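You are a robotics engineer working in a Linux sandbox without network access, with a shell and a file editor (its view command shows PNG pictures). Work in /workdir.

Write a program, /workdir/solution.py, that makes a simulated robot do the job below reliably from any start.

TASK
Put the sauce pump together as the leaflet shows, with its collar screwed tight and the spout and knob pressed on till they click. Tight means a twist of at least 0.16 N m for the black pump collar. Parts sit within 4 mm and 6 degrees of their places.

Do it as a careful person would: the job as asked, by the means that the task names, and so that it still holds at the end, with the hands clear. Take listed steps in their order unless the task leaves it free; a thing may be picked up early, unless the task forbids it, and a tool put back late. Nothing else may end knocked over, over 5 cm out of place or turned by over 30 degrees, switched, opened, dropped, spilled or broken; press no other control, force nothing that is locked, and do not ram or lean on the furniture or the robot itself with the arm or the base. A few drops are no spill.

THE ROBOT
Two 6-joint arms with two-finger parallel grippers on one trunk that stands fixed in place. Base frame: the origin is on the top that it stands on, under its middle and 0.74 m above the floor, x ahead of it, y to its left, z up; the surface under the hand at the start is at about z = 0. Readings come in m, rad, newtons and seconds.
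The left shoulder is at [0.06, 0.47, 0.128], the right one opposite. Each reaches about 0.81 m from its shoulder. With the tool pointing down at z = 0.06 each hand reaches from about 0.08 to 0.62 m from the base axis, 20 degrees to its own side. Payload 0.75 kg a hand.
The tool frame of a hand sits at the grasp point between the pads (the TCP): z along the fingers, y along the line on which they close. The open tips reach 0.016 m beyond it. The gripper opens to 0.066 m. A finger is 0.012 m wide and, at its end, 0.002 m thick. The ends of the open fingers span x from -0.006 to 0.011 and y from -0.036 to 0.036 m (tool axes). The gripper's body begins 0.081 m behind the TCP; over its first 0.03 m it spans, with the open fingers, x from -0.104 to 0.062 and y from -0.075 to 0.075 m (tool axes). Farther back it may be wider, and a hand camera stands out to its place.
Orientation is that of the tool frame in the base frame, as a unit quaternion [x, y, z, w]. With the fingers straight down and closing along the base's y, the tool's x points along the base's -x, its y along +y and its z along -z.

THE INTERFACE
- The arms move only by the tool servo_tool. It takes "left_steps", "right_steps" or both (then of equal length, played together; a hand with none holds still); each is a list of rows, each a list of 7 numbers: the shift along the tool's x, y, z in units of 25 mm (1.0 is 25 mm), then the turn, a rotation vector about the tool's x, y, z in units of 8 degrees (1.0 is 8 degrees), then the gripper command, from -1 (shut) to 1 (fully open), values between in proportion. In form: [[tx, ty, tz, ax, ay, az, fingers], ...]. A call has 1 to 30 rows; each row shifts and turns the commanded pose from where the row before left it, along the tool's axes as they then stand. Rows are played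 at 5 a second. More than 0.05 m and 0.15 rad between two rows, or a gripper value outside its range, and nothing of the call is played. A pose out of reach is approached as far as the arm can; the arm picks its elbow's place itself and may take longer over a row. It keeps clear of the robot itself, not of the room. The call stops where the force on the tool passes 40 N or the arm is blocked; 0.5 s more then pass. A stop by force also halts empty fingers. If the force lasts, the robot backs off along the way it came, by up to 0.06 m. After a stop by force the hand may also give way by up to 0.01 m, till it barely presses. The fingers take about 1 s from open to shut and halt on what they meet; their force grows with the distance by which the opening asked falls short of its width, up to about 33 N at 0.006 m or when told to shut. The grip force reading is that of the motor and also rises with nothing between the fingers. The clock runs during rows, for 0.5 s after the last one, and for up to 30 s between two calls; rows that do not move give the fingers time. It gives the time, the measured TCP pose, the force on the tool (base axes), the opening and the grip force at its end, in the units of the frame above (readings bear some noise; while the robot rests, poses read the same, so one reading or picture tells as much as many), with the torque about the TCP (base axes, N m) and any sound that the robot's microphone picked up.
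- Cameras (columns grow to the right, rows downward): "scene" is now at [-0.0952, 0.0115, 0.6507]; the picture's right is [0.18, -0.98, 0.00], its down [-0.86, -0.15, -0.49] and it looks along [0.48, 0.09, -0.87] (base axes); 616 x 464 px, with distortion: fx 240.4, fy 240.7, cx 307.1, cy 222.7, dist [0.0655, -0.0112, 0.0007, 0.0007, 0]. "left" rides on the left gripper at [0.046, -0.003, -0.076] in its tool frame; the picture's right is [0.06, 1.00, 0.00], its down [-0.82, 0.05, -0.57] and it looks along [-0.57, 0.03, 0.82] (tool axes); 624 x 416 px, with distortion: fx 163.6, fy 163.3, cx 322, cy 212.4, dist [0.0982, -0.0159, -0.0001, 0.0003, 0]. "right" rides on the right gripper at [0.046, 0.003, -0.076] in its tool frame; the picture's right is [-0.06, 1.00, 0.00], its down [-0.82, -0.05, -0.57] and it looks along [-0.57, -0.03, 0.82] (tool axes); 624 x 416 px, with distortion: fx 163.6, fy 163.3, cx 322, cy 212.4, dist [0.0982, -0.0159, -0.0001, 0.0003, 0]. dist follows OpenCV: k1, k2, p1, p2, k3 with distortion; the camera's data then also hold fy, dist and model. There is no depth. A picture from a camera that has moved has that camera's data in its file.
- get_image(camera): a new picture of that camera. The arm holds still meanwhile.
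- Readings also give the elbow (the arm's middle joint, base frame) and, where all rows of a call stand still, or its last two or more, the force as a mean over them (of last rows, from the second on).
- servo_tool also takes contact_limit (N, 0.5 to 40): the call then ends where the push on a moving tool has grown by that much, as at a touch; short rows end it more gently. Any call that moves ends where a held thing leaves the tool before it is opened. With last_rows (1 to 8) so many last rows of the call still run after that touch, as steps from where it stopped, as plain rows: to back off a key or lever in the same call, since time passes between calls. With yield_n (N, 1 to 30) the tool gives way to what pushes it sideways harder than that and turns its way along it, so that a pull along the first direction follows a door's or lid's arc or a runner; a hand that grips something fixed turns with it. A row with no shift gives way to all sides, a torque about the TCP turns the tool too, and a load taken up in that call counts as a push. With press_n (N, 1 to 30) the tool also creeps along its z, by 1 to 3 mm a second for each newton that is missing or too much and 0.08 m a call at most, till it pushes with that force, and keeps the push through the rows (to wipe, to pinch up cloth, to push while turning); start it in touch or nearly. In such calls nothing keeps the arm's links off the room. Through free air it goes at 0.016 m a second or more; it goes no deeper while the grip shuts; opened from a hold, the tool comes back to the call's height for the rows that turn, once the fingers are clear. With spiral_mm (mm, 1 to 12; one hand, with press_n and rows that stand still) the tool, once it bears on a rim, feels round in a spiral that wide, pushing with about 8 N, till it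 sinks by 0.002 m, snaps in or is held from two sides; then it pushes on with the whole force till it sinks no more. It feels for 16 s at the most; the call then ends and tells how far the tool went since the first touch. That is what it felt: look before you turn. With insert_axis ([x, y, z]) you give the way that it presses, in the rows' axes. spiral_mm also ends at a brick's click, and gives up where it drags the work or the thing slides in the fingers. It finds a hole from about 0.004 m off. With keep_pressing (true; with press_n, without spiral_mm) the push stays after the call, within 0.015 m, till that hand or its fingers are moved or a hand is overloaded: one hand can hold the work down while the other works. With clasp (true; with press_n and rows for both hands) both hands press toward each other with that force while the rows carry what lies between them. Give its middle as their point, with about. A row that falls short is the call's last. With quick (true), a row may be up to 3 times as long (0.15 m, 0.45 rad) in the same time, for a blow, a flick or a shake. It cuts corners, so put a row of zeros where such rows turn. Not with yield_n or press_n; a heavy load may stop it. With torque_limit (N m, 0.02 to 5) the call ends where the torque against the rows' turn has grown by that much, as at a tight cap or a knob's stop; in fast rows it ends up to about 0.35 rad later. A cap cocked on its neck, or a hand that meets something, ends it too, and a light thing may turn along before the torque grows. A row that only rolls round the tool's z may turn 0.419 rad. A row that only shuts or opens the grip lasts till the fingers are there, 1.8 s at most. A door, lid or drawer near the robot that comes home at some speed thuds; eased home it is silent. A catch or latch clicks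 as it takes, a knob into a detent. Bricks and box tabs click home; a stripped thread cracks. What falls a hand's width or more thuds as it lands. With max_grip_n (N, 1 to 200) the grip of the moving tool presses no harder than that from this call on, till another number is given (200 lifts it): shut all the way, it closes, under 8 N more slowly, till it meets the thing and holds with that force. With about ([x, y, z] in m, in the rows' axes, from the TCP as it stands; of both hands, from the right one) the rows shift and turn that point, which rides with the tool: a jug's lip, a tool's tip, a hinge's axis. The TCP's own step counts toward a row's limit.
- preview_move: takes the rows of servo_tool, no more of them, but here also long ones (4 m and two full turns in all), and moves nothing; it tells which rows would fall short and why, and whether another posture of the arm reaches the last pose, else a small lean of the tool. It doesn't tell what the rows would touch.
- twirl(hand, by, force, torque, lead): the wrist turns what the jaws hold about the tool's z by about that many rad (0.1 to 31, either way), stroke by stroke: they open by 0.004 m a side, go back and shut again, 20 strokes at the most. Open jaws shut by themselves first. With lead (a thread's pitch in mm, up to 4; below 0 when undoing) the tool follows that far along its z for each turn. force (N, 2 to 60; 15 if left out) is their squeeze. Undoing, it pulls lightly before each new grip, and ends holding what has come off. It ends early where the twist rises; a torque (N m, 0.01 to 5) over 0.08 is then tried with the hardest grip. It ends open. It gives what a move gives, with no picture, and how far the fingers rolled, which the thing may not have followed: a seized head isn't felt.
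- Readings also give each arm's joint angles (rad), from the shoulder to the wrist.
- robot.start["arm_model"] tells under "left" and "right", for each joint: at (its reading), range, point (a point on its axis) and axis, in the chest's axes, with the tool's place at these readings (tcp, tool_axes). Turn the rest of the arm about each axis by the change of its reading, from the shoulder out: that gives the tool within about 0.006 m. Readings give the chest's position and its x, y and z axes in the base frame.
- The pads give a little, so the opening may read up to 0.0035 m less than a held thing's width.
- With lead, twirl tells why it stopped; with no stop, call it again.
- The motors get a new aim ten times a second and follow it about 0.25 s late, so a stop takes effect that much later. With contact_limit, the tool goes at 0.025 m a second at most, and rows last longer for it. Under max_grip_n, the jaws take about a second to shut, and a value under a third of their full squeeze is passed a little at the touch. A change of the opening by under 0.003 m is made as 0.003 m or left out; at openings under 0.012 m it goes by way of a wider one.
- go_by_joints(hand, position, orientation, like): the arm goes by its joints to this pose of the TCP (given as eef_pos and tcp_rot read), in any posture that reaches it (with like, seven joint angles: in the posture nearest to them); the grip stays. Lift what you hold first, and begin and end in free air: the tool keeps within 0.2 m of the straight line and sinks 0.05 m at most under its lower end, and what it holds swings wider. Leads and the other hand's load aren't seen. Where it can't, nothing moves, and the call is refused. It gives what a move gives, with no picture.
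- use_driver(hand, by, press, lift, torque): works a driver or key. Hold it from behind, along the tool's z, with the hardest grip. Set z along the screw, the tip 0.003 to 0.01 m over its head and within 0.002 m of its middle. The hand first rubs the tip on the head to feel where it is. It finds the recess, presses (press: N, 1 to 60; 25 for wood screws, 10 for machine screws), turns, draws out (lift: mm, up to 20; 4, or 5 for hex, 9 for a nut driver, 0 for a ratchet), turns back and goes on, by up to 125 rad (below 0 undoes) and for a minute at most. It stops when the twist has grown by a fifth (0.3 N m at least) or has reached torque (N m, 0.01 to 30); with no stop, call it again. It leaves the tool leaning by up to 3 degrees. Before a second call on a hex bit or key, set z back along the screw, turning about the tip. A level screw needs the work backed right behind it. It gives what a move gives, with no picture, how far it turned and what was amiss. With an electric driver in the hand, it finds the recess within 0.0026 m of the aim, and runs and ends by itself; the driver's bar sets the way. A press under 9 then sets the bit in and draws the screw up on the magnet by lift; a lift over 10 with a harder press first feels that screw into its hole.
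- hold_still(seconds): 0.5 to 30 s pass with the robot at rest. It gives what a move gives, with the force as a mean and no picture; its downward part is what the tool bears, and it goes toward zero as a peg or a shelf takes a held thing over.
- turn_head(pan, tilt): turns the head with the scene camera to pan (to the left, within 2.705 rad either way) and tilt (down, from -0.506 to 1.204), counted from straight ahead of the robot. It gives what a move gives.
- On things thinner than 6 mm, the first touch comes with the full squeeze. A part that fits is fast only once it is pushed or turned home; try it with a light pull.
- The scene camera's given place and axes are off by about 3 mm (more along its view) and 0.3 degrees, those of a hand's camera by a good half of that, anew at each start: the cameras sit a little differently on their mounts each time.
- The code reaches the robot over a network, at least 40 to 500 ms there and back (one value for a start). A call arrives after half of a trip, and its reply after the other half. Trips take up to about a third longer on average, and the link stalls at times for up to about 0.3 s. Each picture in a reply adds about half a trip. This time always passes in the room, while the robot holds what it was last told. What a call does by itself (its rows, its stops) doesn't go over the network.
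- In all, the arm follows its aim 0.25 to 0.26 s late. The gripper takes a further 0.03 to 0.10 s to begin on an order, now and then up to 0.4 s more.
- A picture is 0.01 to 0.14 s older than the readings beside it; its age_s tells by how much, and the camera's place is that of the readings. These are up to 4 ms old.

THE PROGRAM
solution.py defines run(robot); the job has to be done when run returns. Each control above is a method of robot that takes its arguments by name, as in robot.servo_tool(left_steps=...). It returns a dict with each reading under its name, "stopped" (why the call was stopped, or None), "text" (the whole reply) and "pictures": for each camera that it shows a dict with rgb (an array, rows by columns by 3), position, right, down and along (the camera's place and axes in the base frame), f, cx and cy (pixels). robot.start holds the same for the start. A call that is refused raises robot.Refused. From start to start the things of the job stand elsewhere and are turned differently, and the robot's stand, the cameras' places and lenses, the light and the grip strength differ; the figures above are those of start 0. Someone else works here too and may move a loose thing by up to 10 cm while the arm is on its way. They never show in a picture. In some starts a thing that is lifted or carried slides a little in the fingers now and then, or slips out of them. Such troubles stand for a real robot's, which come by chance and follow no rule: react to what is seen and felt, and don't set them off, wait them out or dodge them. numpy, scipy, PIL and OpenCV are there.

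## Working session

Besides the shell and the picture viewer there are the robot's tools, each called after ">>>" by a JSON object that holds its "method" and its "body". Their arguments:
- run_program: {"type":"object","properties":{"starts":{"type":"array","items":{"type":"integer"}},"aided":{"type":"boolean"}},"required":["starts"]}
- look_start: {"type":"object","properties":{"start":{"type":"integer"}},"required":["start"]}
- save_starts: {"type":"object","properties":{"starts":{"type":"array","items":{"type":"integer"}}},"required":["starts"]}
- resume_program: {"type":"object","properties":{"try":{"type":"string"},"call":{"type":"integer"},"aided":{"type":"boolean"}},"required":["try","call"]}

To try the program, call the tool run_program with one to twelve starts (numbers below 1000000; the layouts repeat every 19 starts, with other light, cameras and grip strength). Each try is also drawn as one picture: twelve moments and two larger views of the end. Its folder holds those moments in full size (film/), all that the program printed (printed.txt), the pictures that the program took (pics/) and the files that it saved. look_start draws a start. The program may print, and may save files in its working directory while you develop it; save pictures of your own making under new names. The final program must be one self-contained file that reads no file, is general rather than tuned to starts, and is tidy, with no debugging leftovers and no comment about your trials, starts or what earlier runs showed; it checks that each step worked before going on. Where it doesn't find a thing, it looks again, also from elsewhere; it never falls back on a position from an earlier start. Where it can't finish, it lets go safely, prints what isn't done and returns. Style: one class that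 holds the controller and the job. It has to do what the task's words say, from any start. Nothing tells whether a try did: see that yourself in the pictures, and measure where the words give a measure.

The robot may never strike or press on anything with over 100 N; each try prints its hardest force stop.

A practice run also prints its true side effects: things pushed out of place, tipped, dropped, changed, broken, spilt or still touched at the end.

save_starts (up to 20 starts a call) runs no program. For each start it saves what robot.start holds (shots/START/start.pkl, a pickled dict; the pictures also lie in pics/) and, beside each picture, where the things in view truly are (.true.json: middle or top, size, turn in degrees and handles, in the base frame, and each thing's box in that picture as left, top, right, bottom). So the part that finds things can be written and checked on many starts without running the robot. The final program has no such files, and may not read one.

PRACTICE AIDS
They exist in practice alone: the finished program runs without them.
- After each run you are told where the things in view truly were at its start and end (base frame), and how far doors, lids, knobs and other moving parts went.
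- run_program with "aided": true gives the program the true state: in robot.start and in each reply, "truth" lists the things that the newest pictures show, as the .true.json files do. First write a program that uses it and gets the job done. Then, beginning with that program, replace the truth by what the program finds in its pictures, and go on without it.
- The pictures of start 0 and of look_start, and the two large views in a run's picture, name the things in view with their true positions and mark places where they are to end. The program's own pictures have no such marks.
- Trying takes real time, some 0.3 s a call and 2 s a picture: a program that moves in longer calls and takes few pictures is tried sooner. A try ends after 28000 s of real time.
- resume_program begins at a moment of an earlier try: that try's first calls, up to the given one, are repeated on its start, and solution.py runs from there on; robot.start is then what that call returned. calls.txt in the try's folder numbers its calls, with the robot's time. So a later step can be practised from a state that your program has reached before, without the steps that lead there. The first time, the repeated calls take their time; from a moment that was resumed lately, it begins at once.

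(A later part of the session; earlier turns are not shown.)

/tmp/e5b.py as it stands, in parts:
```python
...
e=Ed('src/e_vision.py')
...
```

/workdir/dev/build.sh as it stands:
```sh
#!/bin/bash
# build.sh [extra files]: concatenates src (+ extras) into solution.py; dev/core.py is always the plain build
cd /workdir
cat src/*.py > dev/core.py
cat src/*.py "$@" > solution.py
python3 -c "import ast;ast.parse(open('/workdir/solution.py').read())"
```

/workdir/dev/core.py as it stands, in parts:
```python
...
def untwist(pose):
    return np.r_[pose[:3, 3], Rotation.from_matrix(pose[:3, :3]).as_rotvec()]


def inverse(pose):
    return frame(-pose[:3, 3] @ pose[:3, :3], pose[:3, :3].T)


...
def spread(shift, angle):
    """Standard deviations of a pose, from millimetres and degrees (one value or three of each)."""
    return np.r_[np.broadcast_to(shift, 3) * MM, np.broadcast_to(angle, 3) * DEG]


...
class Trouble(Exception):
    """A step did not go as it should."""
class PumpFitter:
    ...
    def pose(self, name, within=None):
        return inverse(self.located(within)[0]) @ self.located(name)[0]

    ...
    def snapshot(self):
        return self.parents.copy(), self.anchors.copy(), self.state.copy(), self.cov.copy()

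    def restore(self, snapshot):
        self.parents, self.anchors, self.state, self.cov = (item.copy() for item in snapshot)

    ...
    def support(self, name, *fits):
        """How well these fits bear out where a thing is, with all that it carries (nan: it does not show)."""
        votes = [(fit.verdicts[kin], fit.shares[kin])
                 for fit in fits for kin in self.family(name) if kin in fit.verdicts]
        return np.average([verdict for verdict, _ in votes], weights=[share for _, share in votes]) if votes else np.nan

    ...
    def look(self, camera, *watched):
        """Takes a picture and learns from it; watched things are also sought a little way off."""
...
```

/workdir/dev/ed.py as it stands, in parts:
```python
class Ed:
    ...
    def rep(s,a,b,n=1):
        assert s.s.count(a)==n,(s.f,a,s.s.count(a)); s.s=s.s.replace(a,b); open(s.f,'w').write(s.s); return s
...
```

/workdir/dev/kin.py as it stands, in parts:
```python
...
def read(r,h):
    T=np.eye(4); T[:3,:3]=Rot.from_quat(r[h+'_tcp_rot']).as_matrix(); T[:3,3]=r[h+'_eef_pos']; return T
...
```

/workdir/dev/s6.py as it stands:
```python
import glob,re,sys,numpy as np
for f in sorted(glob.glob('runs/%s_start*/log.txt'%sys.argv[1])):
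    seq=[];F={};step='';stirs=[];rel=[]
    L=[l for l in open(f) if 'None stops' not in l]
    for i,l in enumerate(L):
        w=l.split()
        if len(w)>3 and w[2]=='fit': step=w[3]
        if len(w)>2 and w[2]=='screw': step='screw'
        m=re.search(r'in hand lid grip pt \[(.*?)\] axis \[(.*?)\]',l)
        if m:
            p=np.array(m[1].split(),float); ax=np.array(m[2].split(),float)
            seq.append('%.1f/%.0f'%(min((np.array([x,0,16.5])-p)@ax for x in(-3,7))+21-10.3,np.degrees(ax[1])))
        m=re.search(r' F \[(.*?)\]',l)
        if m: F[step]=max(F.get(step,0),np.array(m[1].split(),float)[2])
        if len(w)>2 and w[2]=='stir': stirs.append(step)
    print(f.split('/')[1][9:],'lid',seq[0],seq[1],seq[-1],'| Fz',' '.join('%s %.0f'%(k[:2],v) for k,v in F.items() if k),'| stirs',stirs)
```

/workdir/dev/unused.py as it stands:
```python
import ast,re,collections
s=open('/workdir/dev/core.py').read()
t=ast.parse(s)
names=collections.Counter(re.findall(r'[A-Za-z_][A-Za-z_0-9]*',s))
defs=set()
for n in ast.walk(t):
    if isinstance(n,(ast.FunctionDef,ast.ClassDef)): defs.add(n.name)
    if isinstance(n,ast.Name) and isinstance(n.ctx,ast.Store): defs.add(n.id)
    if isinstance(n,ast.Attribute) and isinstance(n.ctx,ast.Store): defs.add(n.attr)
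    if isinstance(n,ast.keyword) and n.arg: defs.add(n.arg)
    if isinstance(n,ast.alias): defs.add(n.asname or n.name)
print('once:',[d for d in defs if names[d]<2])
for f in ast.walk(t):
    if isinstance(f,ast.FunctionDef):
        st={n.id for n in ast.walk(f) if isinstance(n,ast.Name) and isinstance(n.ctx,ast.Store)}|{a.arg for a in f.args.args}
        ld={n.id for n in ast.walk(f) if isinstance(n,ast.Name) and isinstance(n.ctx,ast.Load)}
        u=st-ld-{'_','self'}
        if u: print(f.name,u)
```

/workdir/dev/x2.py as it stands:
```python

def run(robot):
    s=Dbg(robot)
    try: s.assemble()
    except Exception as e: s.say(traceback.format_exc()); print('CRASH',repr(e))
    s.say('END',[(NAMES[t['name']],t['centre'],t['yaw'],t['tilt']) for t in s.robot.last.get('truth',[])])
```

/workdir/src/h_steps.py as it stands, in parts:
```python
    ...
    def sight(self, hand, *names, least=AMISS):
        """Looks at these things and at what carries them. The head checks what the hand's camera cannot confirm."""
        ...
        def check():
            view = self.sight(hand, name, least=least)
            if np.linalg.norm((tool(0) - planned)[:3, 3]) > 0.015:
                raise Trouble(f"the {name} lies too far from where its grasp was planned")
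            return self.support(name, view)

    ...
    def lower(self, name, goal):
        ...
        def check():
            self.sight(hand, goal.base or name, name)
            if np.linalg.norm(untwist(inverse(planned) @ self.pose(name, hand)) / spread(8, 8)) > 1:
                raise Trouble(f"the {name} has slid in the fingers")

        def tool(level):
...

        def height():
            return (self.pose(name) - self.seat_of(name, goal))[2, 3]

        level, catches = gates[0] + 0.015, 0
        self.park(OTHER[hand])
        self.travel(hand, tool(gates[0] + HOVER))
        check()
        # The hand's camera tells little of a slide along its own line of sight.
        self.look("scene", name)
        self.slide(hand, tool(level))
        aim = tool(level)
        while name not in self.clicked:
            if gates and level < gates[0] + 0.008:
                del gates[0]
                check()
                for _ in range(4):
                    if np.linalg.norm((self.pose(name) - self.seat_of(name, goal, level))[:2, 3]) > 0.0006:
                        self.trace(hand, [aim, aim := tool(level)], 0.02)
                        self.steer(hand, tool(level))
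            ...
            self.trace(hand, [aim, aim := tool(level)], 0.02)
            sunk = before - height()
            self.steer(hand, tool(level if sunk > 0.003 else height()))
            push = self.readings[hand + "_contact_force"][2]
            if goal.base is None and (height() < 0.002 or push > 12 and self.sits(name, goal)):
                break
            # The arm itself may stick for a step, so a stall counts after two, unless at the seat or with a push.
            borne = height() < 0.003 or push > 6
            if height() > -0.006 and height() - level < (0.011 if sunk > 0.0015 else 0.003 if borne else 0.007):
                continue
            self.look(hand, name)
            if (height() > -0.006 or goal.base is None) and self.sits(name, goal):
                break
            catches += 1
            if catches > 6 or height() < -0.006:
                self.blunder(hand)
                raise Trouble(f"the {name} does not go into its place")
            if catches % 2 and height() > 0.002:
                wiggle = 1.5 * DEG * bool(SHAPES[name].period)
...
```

```bash
cd /workdir && cat > dev/s7.py <<'E'
import glob,re,sys,numpy as np
N=0
for f in sorted(glob.glob('runs/0[3-5]*_start*/log.txt')):
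    L=[l for l in open(f) if 'None stops' not in l]
    rows=[]
    for i,l in enumerate(L):
        if 'in hand' in l:
            m=re.search(r'in hand (\w+) grip pt \[(.*?)\] axis \[(.*?)\]',l)
            j=i-1
            while ' look ' not in L[j]: j-=1
            cam=L[j].split()[3]; n=int(L[j].split()[0]); name=m[1]
            v=re.search(name+r':([-\d.]+)',L[j]); e=re.search(name+r'\((.*?)\)',L[j])
            rows.append((n,cam,name,np.array(m[2].split(),float),np.array(m[3].split(),float),v and float(v[1]),e and e[1]))
    for k in range(1,len(rows)-1):
        a,b,c=rows[k-1:k+2]
        if b[1]=='scene' and a[2]==b[2] and b[0]-a[0]<=2:
            N+=1
            d=np.linalg.norm(b[3]-a[3]); t=np.degrees(np.linalg.norm(b[4]-a[4]))
            if d>1.2 or t>2.5: print(f[5:-8],b[0],b[2],'d %.1f t %.1f'%(d,t),'| hand',a[5],a[6],'| scene',b[5],b[6],'| next',c[1],c[5],c[6])
print(N)
E
python3 dev/s7.py
```

```text
032_start76 132 plunger d 1.2 t 0.6 | hand 0.83 2.0 0.4 1.2 0.0 -0.2 | scene 0.9 1.8 -0.1 2.0 0.0 -0.2 | next right 0.83 1.3 -0.7 2.7 0.0 -0.4
033_start4 663 knob d 2.6 t 6.3 | hand 0.84 1.3 3.8 2.4 0.0 -0.1 | scene 0.89 0.2 1.9 3.6 0.0 4.7 | next left 0.84 0.8 1.1 1.5 0.0 -1.3
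043_start5 136 plunger d 3.3 t 9.2 | hand 0.79 0.2 -0.1 0.7 0.0 0.2 | scene 0.83 3.1 9.2 -1.5 0.0 9.4 | next right 0.67 2.3 8.6 -2.3 0.0 -7.5
043_start5 182 plunger d 25.3 t 21.1 | hand 0.61 1.7 17.7 -1.8 0.0 -13.1 | scene 0.82 -7.4 -2.3 -22.3 0.0 7.9 | next right 0.59 4.0 7.9 -20.8 0.0 -9.6
043_start5 187 plunger d 6.6 t 4.7 | hand 0.59 4.0 7.9 -20.8 0.0 -9.6 | scene 0.84 8.6 2.5 -17.6 0.0 -4.9 | next right 0.59 -0.6 -2.2 -11.1 0.0 -2.0
044_start4 628 knob d 1.9 t 0.1 | hand 0.89 2.7 1.7 2.3 0.0 -0.5 | scene 0.89 1.8 0.5 1.6 0.0 -0.4 | next left 0.89 2.0 0.4 1.5 0.0 -1.3
045_start12 503 spout d 6.9 t 0.5 | hand 0.84 -1.3 3.3 0.0 -4.7 0.6 | scene 0.83 -2.3 -1.0 -4.3 -0.8 0.8 | next right 0.83 -2.0 -0.6 0.3 -1.0 -0.2
058_start119 133 plunger d 4.4 t 7.7 | hand 0.83 -0.3 1.0 1.2 0.0 0.2 | scene 0.79 3.6 9.9 -2.5 0.0 7.5 | next right 0.68 2.1 8.8 -0.9 0.0 -5.4
404
```

```bash
cd /workdir && cat > dev/s8.py <<'E'
import glob,re,sys,numpy as np
for f in sorted(glob.glob('runs/04[2-5]*_start*/log.txt')+glob.glob('runs/058*/log.txt')):
    L=[l for l in open(f) if 'None stops' not in l]
    cur=None
    for i,l in enumerate(L):
        w=l.split()
        if len(w)>3 and w[2]=='lower': cur=w[3]; d=len(l)-len(l[10:].lstrip())
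        elif cur and len(w)>2 and len(l)-len(l[10:].lstrip())<=d: cur=None
        elif cur and len(w)>2 and w[2]=='push' and len(l)-len(l[10:].lstrip())==d+1:
            F=float(re.search(r'F \[(.*?)\]',l)[1].split()[2])
            if F>=15 and L[i+1].split()[2]=='push': print(f[5:-8],cur,' '.join(w[:6]),F,'->',' '.join(L[i+1].split()[4:6]),re.search(r'F \[(.*?)\]',L[i+1])[1].split()[2],L[i+2].split()[2])
E
python3 dev/s8.py
```

```text
042_start8 spout 338 895 push left z 16.5 15.7 -> z 16.6 25.4 look
043_start5 spout 319 710 push right z 18.8 15.0 -> z 16.7 21.6 push
043_start5 spout 320 712 push right z 16.7 21.6 -> z 16.0 31.7 look
058_start123 lid 123 262 push right z 126.3 20.1 -> z 124.1 21.7 push
058_start123 lid 124 264 push right z 124.1 21.7 -> z 121.9 22.7 push
058_start123 lid 125 265 push right z 121.9 22.7 -> z 121.0 32.8 look
```

```bash
cd /workdir && cp -r src dev/src_058 && python3 - <<'E'
exec(open('/workdir/dev/ed.py').read())
e=Ed('src/h_steps.py')
e.rep('''            self.sight(hand, goal.base or name, name)
            if np.linalg.norm(untwist(inverse(planned) @ self.pose(name, hand)) / spread(8, 8)) > 1:
                raise Trouble(f"the {name} has slid in the fingers")
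''','''            view = self.sight(hand, goal.base or name, name)
            if np.linalg.norm(untwist(inverse(planned) @ self.pose(name, hand)) / spread(8, 8)) > 1:
                raise Trouble(f"the {name} has slid in the fingers")
            return self.support(name, view)
''')
e.rep('''        check()
        # The hand's camera tells little of a slide along its own line of sight.
        self.look("scene", name)
''','''        support, saved = check(), self.snapshot()
        # The hand's camera tells little of a slide along its line of sight. The head's does, if the two agree.
        self.look("scene", name)
        if self.support(name, self.look(hand)) < support - 0.07:
            self.restore(saved)
''')
e.rep('''            if height() > -0.006 and height() - level < (0.011 if sunk > 0.0015 else 0.003 if borne else 0.007):
                continue
''','''            lag = 0.011 if sunk > 0.0015 else 0.003 if borne else 0.007
            if -0.006 < height() < level + lag and push < 15:
                continue
''')
E
cat dev/ed.py; grep -n "lag" src/h_steps.py; awk 'length>120' src/*.py
```

```text
class Ed:
    def __init__(s,f): s.f='/workdir/'+f; s.s=open(s.f).read()
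    def rep(s,a,b,n=1):
        assert s.s.count(a)==n,(s.f,a,s.s.count(a)); s.s=s.s.replace(a,b); open(s.f,'w').write(s.s); return s
    def cut(s,a,b,new):
        i=s.s.index(a); j=s.s.index(b,i+1) if b else len(s.s); s.s=s.s[:i]+new+s.s[j:]; open(s.f,'w').write(s.s); return s
245:            lag = 0.011 if sunk > 0.0015 else 0.003 if borne else 0.007
246:            if -0.006 < height() < level + lag and push < 15:
```

```bash
cd /workdir && dev/build.sh dev/tools.py dev/dbg.py dev/x2.py
```

```text
(no output)
```

>>> {"method": "run_program", "body": {"starts": [119,123,104,107], "aided": true}}

```text
start 119: the program ran to its end; ended at 1329 s after 636 calls; force stops 0; side effects: none; picture: runs/059_start119/film.png
truly, at the start (base frame, m): steel sauce well middle [0.171, 0.046, 0.048], turned 171.0 degrees; pump body middle [0.317, 0.197, 0.057], turned -95.0 degrees; pump lid middle [0.052, 0.288, 0.012], turned -21.0 degrees; pump plunger middle [0.292, -0.205, 0.078], turned -66.0 degrees; black pump collar middle [0.084, -0.199, 0.01], turned 17.0 degrees; pump spout middle [0.327, -0.285, 0.05], turned -66.0 degrees; red pump knob middle [0.167, -0.326, 0.014], turned 2.0 degrees; leaflet middle [0.481, 0.003, 0.133], turned -88.0 degrees; pump parts holder middle [0.304, -0.232, 0.026], turned -66.0 degrees
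truly, at the end (base frame, m): steel sauce well middle [0.171, 0.045, 0.048], turned 171.0 degrees; pump body middle [0.172, 0.045, 0.069], turned -10.0 degrees; pump lid middle [0.171, 0.045, 0.1], turned -10.0 degrees; pump plunger middle [0.141, 0.051, 0.098], turned -47.0 degrees; black pump collar middle [0.141, 0.051, 0.122], turned 24.0 degrees; pump spout middle [0.239, 0.035, 0.128], turned -8.0 degrees; red pump knob middle [0.141, 0.051, 0.172], turned 155.0 degrees; pump parts holder middle [0.302, -0.233, 0.026], turned -67.0 degrees
Setback: the body has slipped out of the fingers
Setback: the plunger has slid in the fingers
Setback: the spout has slipped out of the fingers
Setback: the fingers missed the spout
The pump is assembled.

start 123: the program ran to its end; ended at 1290 s after 581 calls; force stops 0; side effects: none; picture: runs/059_start123/film.png
truly, at the start (base frame, m): steel sauce well middle [0.069, -0.277, 0.048], turned -1.0 degrees; pump body middle [-0.05, -0.223, 0.057], turned -98.0 degrees; pump lid middle [0.323, -0.109, 0.012], turned 78.0 degrees; pump plunger middle [0.127, 0.171, 0.078], turned 72.0 degrees; black pump collar middle [0.026, 0.162, 0.01], turned -154.0 degrees; pump spout middle [0.155, 0.254, 0.05], turned 72.0 degrees; red pump knob middle [0.207, -0.025, 0.014], turned 32.0 degrees
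truly, at the end (base frame, m): steel sauce well middle [0.069, -0.277, 0.048], turned -2.0 degrees; pump body middle [0.069, -0.277, 0.069], turned 177.0 degrees; pump lid middle [0.068, -0.278, 0.1], turned 177.0 degrees; pump plunger middle [0.1, -0.278, 0.098], turned 58.0 degrees; black pump collar middle [0.1, -0.278, 0.122], turned 115.0 degrees; pump spout middle [0.001, -0.273, 0.128], turned 177.0 degrees; red pump knob middle [0.1, -0.278, 0.172], turned 45.0 degrees; pump parts holder middle [0.136, 0.199, 0.026], turned 72.0 degrees
Setback: the body has slipped out of the fingers
Setback: the lid has slipped out of the fingers
Setback: the spout has slipped out of the fingers
The pump is assembled.

start 104: the program ran to its end; ended at 977 s after 529 calls; force stops 0; side effects: none; picture: runs/059_start104/film.png
truly, at the start (base frame, m): steel sauce well middle [0.069, -0.277, 0.048], turned -1.0 degrees; pump body middle [-0.05, -0.223, 0.057], turned -98.0 degrees; pump lid middle [0.323, -0.109, 0.012], turned 78.0 degrees; pump plunger middle [0.127, 0.171, 0.078], turned 72.0 degrees; black pump collar middle [0.026, 0.162, 0.01], turned -154.0 degrees; pump spout middle [0.155, 0.254, 0.05], turned 72.0 degrees; red pump knob middle [0.207, -0.025, 0.014], turned 32.0 degrees; pump parts holder middle [0.137, 0.199, 0.026], turned 72.0 degrees
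truly, at the end (base frame, m): steel sauce well middle [0.069, -0.277, 0.048], turned -2.0 degrees; pump body middle [0.07, -0.276, 0.069], turned 177.0 degrees; pump lid middle [0.07, -0.276, 0.1], turned 178.0 degrees; pump plunger middle [0.101, -0.278, 0.098], turned 60.0 degrees; black pump collar middle [0.101, -0.278, 0.122], turned 134.0 degrees; pump spout middle [0.002, -0.274, 0.128], turned 179.0 degrees; red pump knob middle [0.101, -0.278, 0.172], turned 31.0 degrees; pump parts holder middle [0.137, 0.199, 0.026], turned 72.0 degrees
The pump is assembled.

start 107: the program ran to its end; ended at 790 s after 449 calls; force stops 0; side effects: none; picture: runs/059_start107/film.png
truly, at the start (base frame, m): steel sauce well middle [0.314, 0.105, 0.048], turned 74.0 degrees; pump body middle [0.463, 0.215, 0.057], turned -74.0 degrees; pump lid middle [0.267, 0.344, 0.012], turned 110.0 degrees; pump plunger middle [0.326, -0.087, 0.078], turned -71.0 degrees; black pump collar middle [0.239, -0.24, 0.01], turned 114.0 degrees; pump spout middle [0.354, -0.169, 0.05], turned -71.0 degrees; red pump knob middle [0.129, 0.035, 0.014], turned 146.0 degrees; pump parts holder middle [0.336, -0.115, 0.026], turned -71.0 degrees; leaflet middle [0.624, 0.035, 0.133], turned -89.0 degrees
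truly, at the end (base frame, m): steel sauce well middle [0.314, 0.105, 0.048], turned 74.0 degrees; pump body middle [0.315, 0.105, 0.069], turned -106.0 degrees; pump lid middle [0.315, 0.105, 0.1], turned -107.0 degrees; pump plunger middle [0.324, 0.134, 0.098], turned -85.0 degrees; black pump collar middle [0.324, 0.135, 0.122], turned -107.0 degrees; pump spout middle [0.296, 0.039, 0.128], turned -107.0 degrees; red pump knob middle [0.324, 0.134, 0.172], turned -174.0 degrees
The pump is assembled.
```

```bash
cd /workdir && cp dev/solution_22tries.py solution.py; for s in 119 123; do echo == $s; cat runs/058_start$s/printed.txt; done; python3 dev/s6.py 059; for s in 119 123; do echo == $s; grep -v "None stops" runs/059_start$s/log.txt | grep -B4 -m3 "!! \(glide\|slide\|travel\|raise_hand\|trace\|lower\|pick\)" | cut -c1-200; done
```

```text
== 119
Setback: the plunger has slid in the fingers
Setback: the plunger has slid in the fingers
The pump is assembled.
== 123
Setback: the lid has slid in the fingers
The pump is assembled.
104 lid 2.4/1 2.6/0 2.7/0 | Fz bo 13 li 17 pl 11 co 14 sc 7 sp 23 kn 23 | stirs []
107 lid 3.0/0 2.9/0 3.0/0 | Fz bo 12 li 11 pl 12 co 8 sc 8 sp 11 kn 21 | stirs ['spout']
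119 lid 2.6/0 8.3/1 7.6/0 | Fz bo 4 li 16 pl 14 co 13 sc 7 sp 21 kn 17 | stirs ['lid', 'plunger', 'knob']
123 lid 4.7/0 3.0/-0 1.3/0 | Fz bo 16 li 19 pl 15 co 13 sc 5 sp 18 kn 17 | stirs []
== 119
 69   143      push  left z 143.8 err [0.4 0.2 0.1] 0.2 F [ 0.9 -3.3 -7. ] w 29.6 T -0.05
 70   145      >> servo_tool stopped in row 4 (left hand): the held thing left the tool; the commanded pose is now the measured one stopped in row 4 (left hand): the held thing left the tool; the comm
 70   145      lose body
 70   145       doubt body
 70   145     !! lower Trouble('the body has slipped out of the fingers')
--
161   366      push  right z 272.2 err [-0.4 -0.8  1. ] 0.0 F [0.5 7.6 1.3] w 10.9 T 0.03
162   366      look right leaflet:0.90 body:0.86 lid:0.84 plunger:0.82 | err body(-0.5 0.1 0.1 -0.7 0.6) plunger(0.3 6.0 -6.8 0.0 -4.4)
162   366         on well body [1.1 -1.3 12.1 y-180 l0.6]
162   366         in hand plunger grip pt [-2.7  0.5 19.7] axis [-0.451  0.02  -0.892] world [137.1 51.5 134.2 y-39 l0.6]
162   366     !! lower Trouble('the plunger has slid in the fingers')
--
428   819      travel right [198.6 41.9 170.8 y156 l168.3]
429   822       >> servo_tool stopped in row 5 (right hand): the held thing left the tool; the commanded pose is now the measured one stopped in row 5 (right hand): the held thing left the tool; the c
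429   822       lose spout
429   822        doubt spout
429   822      !! travel Trouble('the spout has slipped out of the fingers')
== 123
 41   112      travel right [100.4 -276.5 222.0 y87 l173.2]
 42   118       >> servo_tool stopped in row 21 (right hand): the held thing left the tool; the commanded pose is now the measured one heard: thud / stopped in row 21 (right hand): the held thing left
 42   118       lose body
 42   118        doubt body
 42   118      !! travel Trouble('the body has slipped out of the fingers')
 42   118     !! lower Trouble('the body has slipped out of the fingers')
--
118   291      travel right [101.0 -279.3 180.5 y92 l165.0]
119   294       >> servo_tool stopped in row 6 (right hand): the held thing left the tool; the commanded pose is now the measured one stopped in row 6 (right hand): the held thing left the tool; the c
119   294       lose lid
119   294        doubt lid
119   294      !! travel Trouble('the lid has slipped out of the fingers')
```

```bash
cd /workdir && dev/build.sh && awk 'length>120' solution.py; python3 dev/unused.py; cp solution.py dev/solution_060.py; cp -r src dev/src_060; wc -l solution.py; grep -n "open(\|pickle\|truth\|import " solution.py
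```

```text
once: ['return_inverse', 'orientation', 'return_index', 'keepdims', 'atol', 'initial', '__init__', 'optimize', 'like', 'borderValue']
2033 solution.py
7:from functools import lru_cache
8:from itertools import product
9:from types import SimpleNamespace as Bag
11:import cv2
12:import numpy as np
13:from scipy.spatial.transform import Rotation
```

>>> {"method": "run_program", "body": {"starts": [128,129,130,131,132,133,134,135,136,137,138,139]}}

```text
start 128: the program ran to its end; ended at 827 s after 446 calls; force stops 0; side effects: none; picture: runs/060_start128/film.png
truly, at the start (base frame, m): steel sauce well middle [0.217, -0.046, 0.048], turned -67.0 degrees; pump body middle [0.381, 0.079, 0.057], turned 50.0 degrees; pump lid middle [0.224, 0.238, 0.012], turned -89.0 degrees; pump plunger middle [0.443, -0.056, 0.078], turned -72.0 degrees; black pump collar middle [0.356, -0.248, 0.01], turned 152.0 degrees; pump spout middle [0.47, -0.139, 0.05], turned -72.0 degrees; red pump knob middle [0.131, -0.21, 0.014], turned -167.0 degrees; pump parts holder middle [0.452, -0.085, 0.026], turned -72.0 degrees; leaflet middle [0.65, 0.068, 0.133], turned -95.0 degrees
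truly, at the end (base frame, m): steel sauce well middle [0.217, -0.046, 0.048], turned -67.0 degrees; pump body middle [0.216, -0.045, 0.069], turned -69.0 degrees; pump lid middle [0.216, -0.044, 0.1], turned -67.0 degrees; pump plunger middle [0.205, -0.015, 0.098], turned -59.0 degrees; black pump collar middle [0.205, -0.016, 0.122], turned -173.0 degrees; pump spout middle [0.242, -0.108, 0.128], turned -68.0 degrees; red pump knob middle [0.205, -0.015, 0.172], turned -131.0 degrees
The pump is assembled.

start 129: the program ran to its end; ended at 859 s after 471 calls; force stops 0; side effects: none; picture: runs/060_start129/film.png
truly, at the start (base frame, m): steel sauce well middle [0.343, 0.003, 0.048], turned -6.0 degrees; pump body middle [0.429, 0.286, 0.057], turned -41.0 degrees; pump lid middle [0.18, 0.168, 0.012], turned -165.0 degrees; pump plunger middle [0.296, -0.253, 0.078], turned -79.0 degrees; black pump collar middle [0.256, -0.126, 0.01], turned 159.0 degrees; pump spout middle [0.313, -0.339, 0.05], turned -79.0 degrees; red pump knob middle [0.325, -0.145, 0.014], turned -10.0 degrees; pump parts holder middle [0.302, -0.283, 0.026], turned -79.0 degrees; leaflet middle [0.602, -0.019, 0.133], turned -103.0 degrees
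truly, at the end (base frame, m): steel sauce well middle [0.343, 0.002, 0.048], turned -6.0 degrees; pump body middle [0.345, 0.001, 0.069], turned -6.0 degrees; pump lid middle [0.343, 0.001, 0.1], turned -6.0 degrees; pump plunger middle [0.314, 0.004, 0.098], turned -54.0 degrees; black pump collar middle [0.314, 0.005, 0.122], turned 172.0 degrees; pump spout middle [0.412, -0.007, 0.128], turned -7.0 degrees; red pump knob middle [0.314, 0.004, 0.172], turned -13.0 degrees; pump parts holder middle [0.302, -0.283, 0.026], turned -79.0 degrees
The pump is assembled.

start 130: the program ran to its end; ended at 864 s after 459 calls; force stops 0; side effects: none; picture: runs/060_start130/film.png
truly, at the start (base frame, m): steel sauce well middle [0.266, -0.025, 0.048], turned -45.0 degrees; pump body middle [0.386, 0.163, 0.057], turned -35.0 degrees; pump lid middle [0.152, 0.198, 0.012], turned -81.0 degrees; pump plunger middle [0.361, -0.298, 0.078], turned -80.0 degrees; black pump collar middle [0.26, -0.184, 0.01], turned -35.0 degrees; pump spout middle [0.376, -0.384, 0.05], turned -80.0 degrees; red pump knob middle [0.348, -0.198, 0.014], turned -116.0 degrees; pump parts holder middle [0.366, -0.327, 0.026], turned -80.0 degrees; leaflet middle [0.575, -0.175, 0.133], turned -88.0 degrees
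truly, at the end (base frame, m): steel sauce well middle [0.266, -0.025, 0.048], turned -46.0 degrees; pump body middle [0.266, -0.025, 0.069], turned -47.0 degrees; pump lid middle [0.266, -0.026, 0.1], turned -46.0 degrees; pump plunger middle [0.245, -0.003, 0.098], turned -34.0 degrees; black pump collar middle [0.245, -0.002, 0.122], turned 22.0 degrees; pump spout middle [0.313, -0.075, 0.128], turned -47.0 degrees; red pump knob middle [0.245, -0.003, 0.172], turned -139.0 degrees; pump parts holder middle [0.366, -0.328, 0.026], turned -81.0 degrees
The pump is assembled.

start 131: the program ran to its end; ended at 774 s after 466 calls; force stops 0; side effects: none; picture: runs/060_start131/film.png
truly, at the start (base frame, m): steel sauce well middle [0.312, 0.019, 0.048], turned 129.0 degrees; pump body middle [0.432, 0.195, 0.057], turned 94.0 degrees; pump lid middle [0.236, 0.253, 0.012], turned -110.0 degrees; pump plunger middle [0.46, -0.119, 0.078], turned -82.0 degrees; black pump collar middle [0.306, -0.254, 0.01], turned 140.0 degrees; pump spout middle [0.472, -0.205, 0.05], turned -82.0 degrees; red pump knob middle [0.174, -0.007, 0.014], turned -28.0 degrees; pump parts holder middle [0.464, -0.148, 0.026], turned -82.0 degrees; end fork middle [0.23, -1.038, 0.016], turned -90.0 degrees; leaflet middle [0.644, -0.066, 0.133], turned -97.0 degrees
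truly, at the end (base frame, m): steel sauce well middle [0.312, 0.019, 0.048], turned 129.0 degrees; pump body middle [0.312, 0.018, 0.069], turned -52.0 degrees; pump lid middle [0.312, 0.019, 0.1], turned -51.0 degrees; pump plunger middle [0.294, 0.043, 0.098], turned -52.0 degrees; black pump collar middle [0.293, 0.043, 0.122], turned 98.0 degrees; pump spout middle [0.355, -0.035, 0.128], turned -51.0 degrees; red pump knob middle [0.294, 0.043, 0.172], turned -20.0 degrees
Setback: the knob lies too far from where its grasp was planned
The pump is assembled.

start 132: the program ran to its end; ended at 776 s after 453 calls; force stops 0; side effects: none; picture: runs/060_start132/film.png
truly, at the start (base frame, m): steel sauce well middle [0.255, -0.006, 0.048], turned -95.0 degrees; pump body middle [0.4, 0.258, 0.057], turned 86.0 degrees; pump lid middle [0.209, 0.231, 0.012], turned 51.0 degrees; pump plunger middle [0.365, -0.19, 0.078], turned -100.0 degrees; black pump collar middle [0.358, -0.05, 0.01], turned 83.0 degrees; pump spout middle [0.35, -0.276, 0.05], turned -100.0 degrees; red pump knob middle [0.47, -0.361, 0.014], turned -20.0 degrees; pump parts holder middle [0.36, -0.219, 0.026], turned -100.0 degrees; leaflet middle [0.597, -0.038, 0.133], turned -87.0 degrees
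truly, at the end (base frame, m): steel sauce well middle [0.255, -0.005, 0.048], turned -95.0 degrees; pump body middle [0.254, -0.005, 0.069], turned 84.0 degrees; pump lid middle [0.255, -0.005, 0.1], turned 85.0 degrees; pump plunger middle [0.251, -0.036, 0.098], turned -80.0 degrees; black pump collar middle [0.251, -0.036, 0.122], turned -21.0 degrees; pump spout middle [0.261, 0.062, 0.128], turned 84.0 degrees; red pump knob middle [0.251, -0.036, 0.172], turned 35.0 degrees; pump parts holder middle [0.36, -0.219, 0.026], turned -100.0 degrees
The pump is assembled.

start 133: the program ran to its end; ended at 841 s after 485 calls; force stops 0; side effects: none; picture: runs/060_start133/film.png
truly, at the start (base frame, m): steel sauce well middle [0.333, -0.055, 0.048], turned -63.0 degrees; pump body middle [0.161, -0.003, 0.057], turned -69.0 degrees; pump lid middle [0.41, 0.203, 0.012], turned -144.0 degrees; pump plunger middle [0.469, -0.223, 0.078], turned -85.0 degrees; black pump collar middle [0.475, 0.015, 0.01], turned 88.0 degrees; pump spout middle [0.476, -0.31, 0.05], turned -85.0 degrees; red pump knob middle [0.322, -0.214, 0.014], turned 143.0 degrees; pump parts holder middle [0.471, -0.253, 0.026], turned -85.0 degrees; leaflet middle [0.638, -0.052, 0.133], turned -92.0 degrees
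truly, at the end (base frame, m): steel sauce well middle [0.333, -0.054, 0.048], turned -63.0 degrees; pump body middle [0.334, -0.053, 0.069], turned -63.0 degrees; pump lid middle [0.334, -0.053, 0.1], turned -63.0 degrees; pump plunger middle [0.32, -0.025, 0.098], turned -65.0 degrees; black pump collar middle [0.32, -0.025, 0.122], turned 74.0 degrees; pump spout middle [0.366, -0.113, 0.128], turned -61.0 degrees; red pump knob middle [0.32, -0.025, 0.172], turned 118.0 degrees; pump parts holder middle [0.47, -0.253, 0.026], turned -86.0 degrees
The pump is assembled.

start 134: the program ran to its end; ended at 757 s after 445 calls; force stops 0; side effects: none; picture: runs/060_start134/film.png
truly, at the start (base frame, m): steel sauce well middle [0.204, -0.043, 0.048], turned 78.0 degrees; pump body middle [0.44, 0.164, 0.057], turned 164.0 degrees; pump lid middle [0.176, 0.174, 0.012], turned 158.0 degrees; pump plunger middle [0.478, -0.255, 0.078], turned -111.0 degrees; black pump collar middle [0.226, -0.184, 0.01], turned -142.0 degrees; pump spout middle [0.447, -0.337, 0.05], turned -111.0 degrees; red pump knob middle [0.325, -0.012, 0.014], turned 33.0 degrees; pump parts holder middle [0.467, -0.283, 0.026], turned -111.0 degrees; leaflet middle [0.625, 0.028, 0.133], turned -90.0 degrees
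truly, at the end (base frame, m): steel sauce well middle [0.204, -0.042, 0.048], turned 78.0 degrees; pump body middle [0.205, -0.041, 0.069], turned -103.0 degrees; pump lid middle [0.204, -0.041, 0.1], turned -102.0 degrees; pump plunger middle [0.212, -0.011, 0.098], turned -61.0 degrees; black pump collar middle [0.212, -0.011, 0.122], turned -169.0 degrees; pump spout middle [0.19, -0.108, 0.128], turned -103.0 degrees; red pump knob middle [0.212, -0.011, 0.172], turned -49.0 degrees; pump parts holder middle [0.467, -0.284, 0.026], turned -111.0 degrees
The pump is assembled.

start 135: the program ran to its end; ended at 833 s after 477 calls; force stops 0; side effects: none; picture: runs/060_start135/film.png
truly, at the start (base frame, m): steel sauce well middle [0.362, 0.013, 0.048], turned -162.0 degrees; pump body middle [0.381, 0.271, 0.057], turned -13.0 degrees; pump lid middle [0.126, 0.048, 0.012], turned 92.0 degrees; pump plunger middle [0.379, -0.189, 0.078], turned -116.0 degrees; black pump collar middle [0.213, -0.196, 0.01], turned 39.0 degrees; pump spout middle [0.34, -0.268, 0.05], turned -116.0 degrees; red pump knob middle [0.127, -0.121, 0.014], turned 91.0 degrees; pump parts holder middle [0.365, -0.216, 0.026], turned -116.0 degrees; leaflet middle [0.588, -0.015, 0.133], turned -95.0 degrees
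truly, at the end (base frame, m): steel sauce well middle [0.362, 0.013, 0.048], turned -162.0 degrees; pump body middle [0.361, 0.012, 0.069], turned 18.0 degrees; pump lid middle [0.361, 0.011, 0.1], turned 18.0 degrees; pump plunger middle [0.332, 0.002, 0.098], turned -95.0 degrees; black pump collar middle [0.332, 0.002, 0.122], turned 34.0 degrees; pump spout middle [0.426, 0.032, 0.128], turned 16.0 degrees; red pump knob middle [0.332, 0.002, 0.172], turned 116.0 degrees; pump parts holder middle [0.364, -0.217, 0.026], turned -117.0 degrees
The pump is assembled.

start 136: the program ran to its end; ended at 765 s after 448 calls; force stops 0; side effects: none; picture: runs/060_start136/film.png
truly, at the start (base frame, m): steel sauce well middle [0.284, 0.057, 0.048], turned -83.0 degrees; pump body middle [0.404, 0.372, 0.057], turned -62.0 degrees; pump lid middle [0.208, 0.291, 0.012], turned -151.0 degrees; pump plunger middle [0.297, -0.089, 0.078], turned -106.0 degrees; black pump collar middle [0.175, 0.162, 0.01], turned -103.0 degrees; pump spout middle [0.274, -0.173, 0.05], turned -106.0 degrees; red pump knob middle [0.099, 0.052, 0.014], turned 150.0 degrees; pump parts holder middle [0.289, -0.118, 0.026], turned -106.0 degrees
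truly, at the end (base frame, m): steel sauce well middle [0.284, 0.057, 0.048], turned -83.0 degrees; pump body middle [0.286, 0.056, 0.069], turned -83.0 degrees; pump lid middle [0.285, 0.056, 0.1], turned -83.0 degrees; pump plunger middle [0.282, 0.086, 0.098], turned -98.0 degrees; black pump collar middle [0.282, 0.086, 0.122], turned -68.0 degrees; pump spout middle [0.295, -0.012, 0.128], turned -83.0 degrees; red pump knob middle [0.282, 0.086, 0.172], turned 177.0 degrees
The pump is assembled.

start 137: the program ran to its end; ended at 734 s after 442 calls; force stops 0; side effects: none; picture: runs/060_start137/film.png
truly, at the start (base frame, m): steel sauce well middle [0.158, -0.041, 0.048], turned 77.0 degrees; pump body middle [0.293, 0.139, 0.057], turned 66.0 degrees; pump lid middle [0.142, 0.186, 0.012], turned 110.0 degrees; pump plunger middle [0.361, -0.214, 0.078], turned -106.0 degrees; black pump collar middle [0.139, -0.315, 0.01], turned -157.0 degrees; pump spout middle [0.338, -0.298, 0.05], turned -106.0 degrees; red pump knob middle [0.292, -0.115, 0.014], turned -113.0 degrees; pump parts holder middle [0.353, -0.243, 0.026], turned -106.0 degrees; leaflet middle [0.534, 0.006, 0.133], turned -89.0 degrees
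truly, at the end (base frame, m): steel sauce well middle [0.158, -0.04, 0.048], turned 77.0 degrees; pump body middle [0.16, -0.039, 0.069], turned -103.0 degrees; pump lid middle [0.159, -0.039, 0.1], turned -104.0 degrees; pump plunger middle [0.167, -0.009, 0.098], turned -73.0 degrees; black pump collar middle [0.167, -0.009, 0.122], turned -28.0 degrees; pump spout middle [0.144, -0.105, 0.128], turned -104.0 degrees; red pump knob middle [0.168, -0.008, 0.172], turned -147.0 degrees; pump parts holder middle [0.354, -0.243, 0.026], turned -105.0 degrees
The pump is assembled.

start 138: the program ran to its end; ended at 839 s after 450 calls; force stops 0; side effects: none; picture: runs/060_start138/film.png
truly, at the start (base frame, m): steel sauce well middle [0.171, 0.046, 0.048], turned 171.0 degrees; pump body middle [0.317, 0.197, 0.057], turned -95.0 degrees; pump lid middle [0.052, 0.288, 0.012], turned -21.0 degrees; pump plunger middle [0.292, -0.205, 0.078], turned -66.0 degrees; black pump collar middle [0.084, -0.199, 0.01], turned 17.0 degrees; pump spout middle [0.327, -0.285, 0.05], turned -66.0 degrees; red pump knob middle [0.167, -0.326, 0.014], turned 2.0 degrees; leaflet middle [0.481, 0.003, 0.133], turned -88.0 degrees; pump parts holder middle [0.304, -0.232, 0.026], turned -66.0 degrees
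truly, at the end (base frame, m): steel sauce well middle [0.171, 0.046, 0.048], turned 171.0 degrees; pump body middle [0.172, 0.046, 0.069], turned -11.0 degrees; pump lid middle [0.171, 0.045, 0.1], turned -10.0 degrees; pump plunger middle [0.141, 0.052, 0.098], turned -31.0 degrees; black pump collar middle [0.141, 0.051, 0.122], turned 23.0 degrees; pump spout middle [0.239, 0.033, 0.128], turned -10.0 degrees; red pump knob middle [0.141, 0.052, 0.172], turned -134.0 degrees; pump parts holder middle [0.302, -0.233, 0.026], turned -67.0 degrees
Setback: the knob is not where it was expected
The pump is assembled.

start 139: the program ran to its end; ended at 805 s after 462 calls; force stops 0; side effects: none; picture: runs/060_start139/film.png
truly, at the start (base frame, m): steel sauce well middle [0.338, 0.099, 0.048], turned 171.0 degrees; pump body middle [0.147, 0.246, 0.057], turned -114.0 degrees; pump lid middle [0.175, -0.125, 0.012], turned -102.0 degrees; pump plunger middle [0.388, -0.046, 0.078], turned -85.0 degrees; black pump collar middle [0.335, -0.218, 0.01], turned -145.0 degrees; pump spout middle [0.395, -0.133, 0.05], turned -85.0 degrees; red pump knob middle [0.297, -0.022, 0.014], turned 169.0 degrees; pump parts holder middle [0.39, -0.076, 0.026], turned -85.0 degrees; leaflet middle [0.584, -0.009, 0.133], turned -80.0 degrees
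truly, at the end (base frame, m): steel sauce well middle [0.338, 0.099, 0.048], turned 170.0 degrees; pump body middle [0.339, 0.1, 0.069], turned -10.0 degrees; pump lid middle [0.337, 0.099, 0.1], turned -10.0 degrees; pump plunger middle [0.308, 0.105, 0.098], turned -87.0 degrees; black pump collar middle [0.308, 0.105, 0.122], turned -98.0 degrees; pump spout middle [0.406, 0.089, 0.128], turned -9.0 degrees; red pump knob middle [0.308, 0.105, 0.172], turned 93.0 degrees
The pump is assembled.
```

View /workdir/runs/060_start138/film.png

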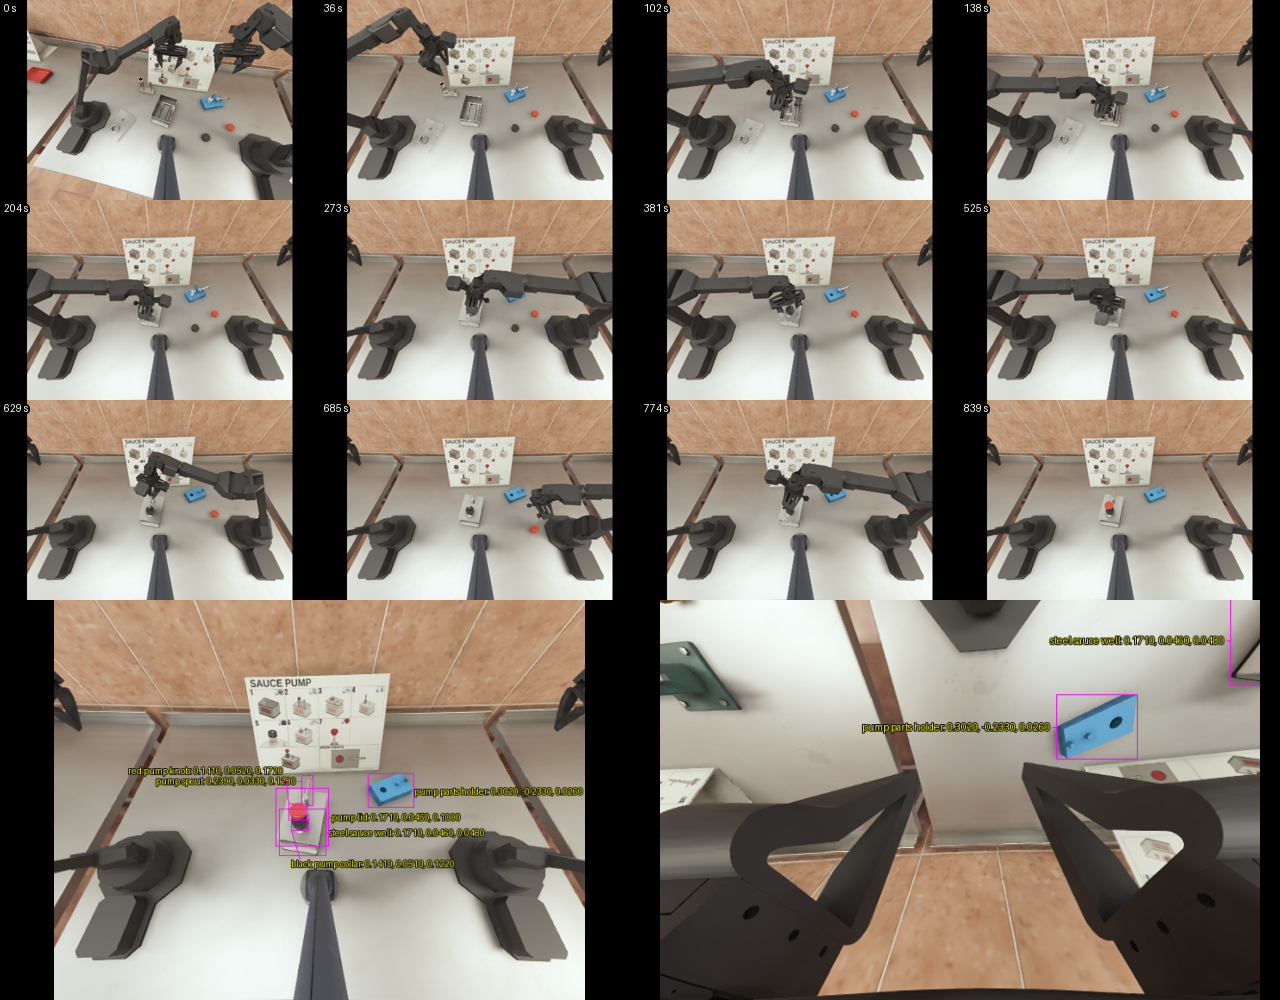

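```bash
cd /workdir && ls runs/060_start138 runs/060_start138/film | head -30; tail -3 runs/060_start138/calls.txt | cut -c1-200
```

```text
runs/060_start138:
calls.txt
film
film.png
pics
printed.txt
solution.py

runs/060_start138/film:
00_0s.png
01_36s.png
02_102s.png
03_138s.png
04_204s.png
05_273s.png
06_381s.png
07_525s.png
08_629s.png
09_685s.png
10_774s.png
11_839s.png
448 831.7 s servo_tool
449 831.8 s get_image
450 838.5 s servo_tool
```

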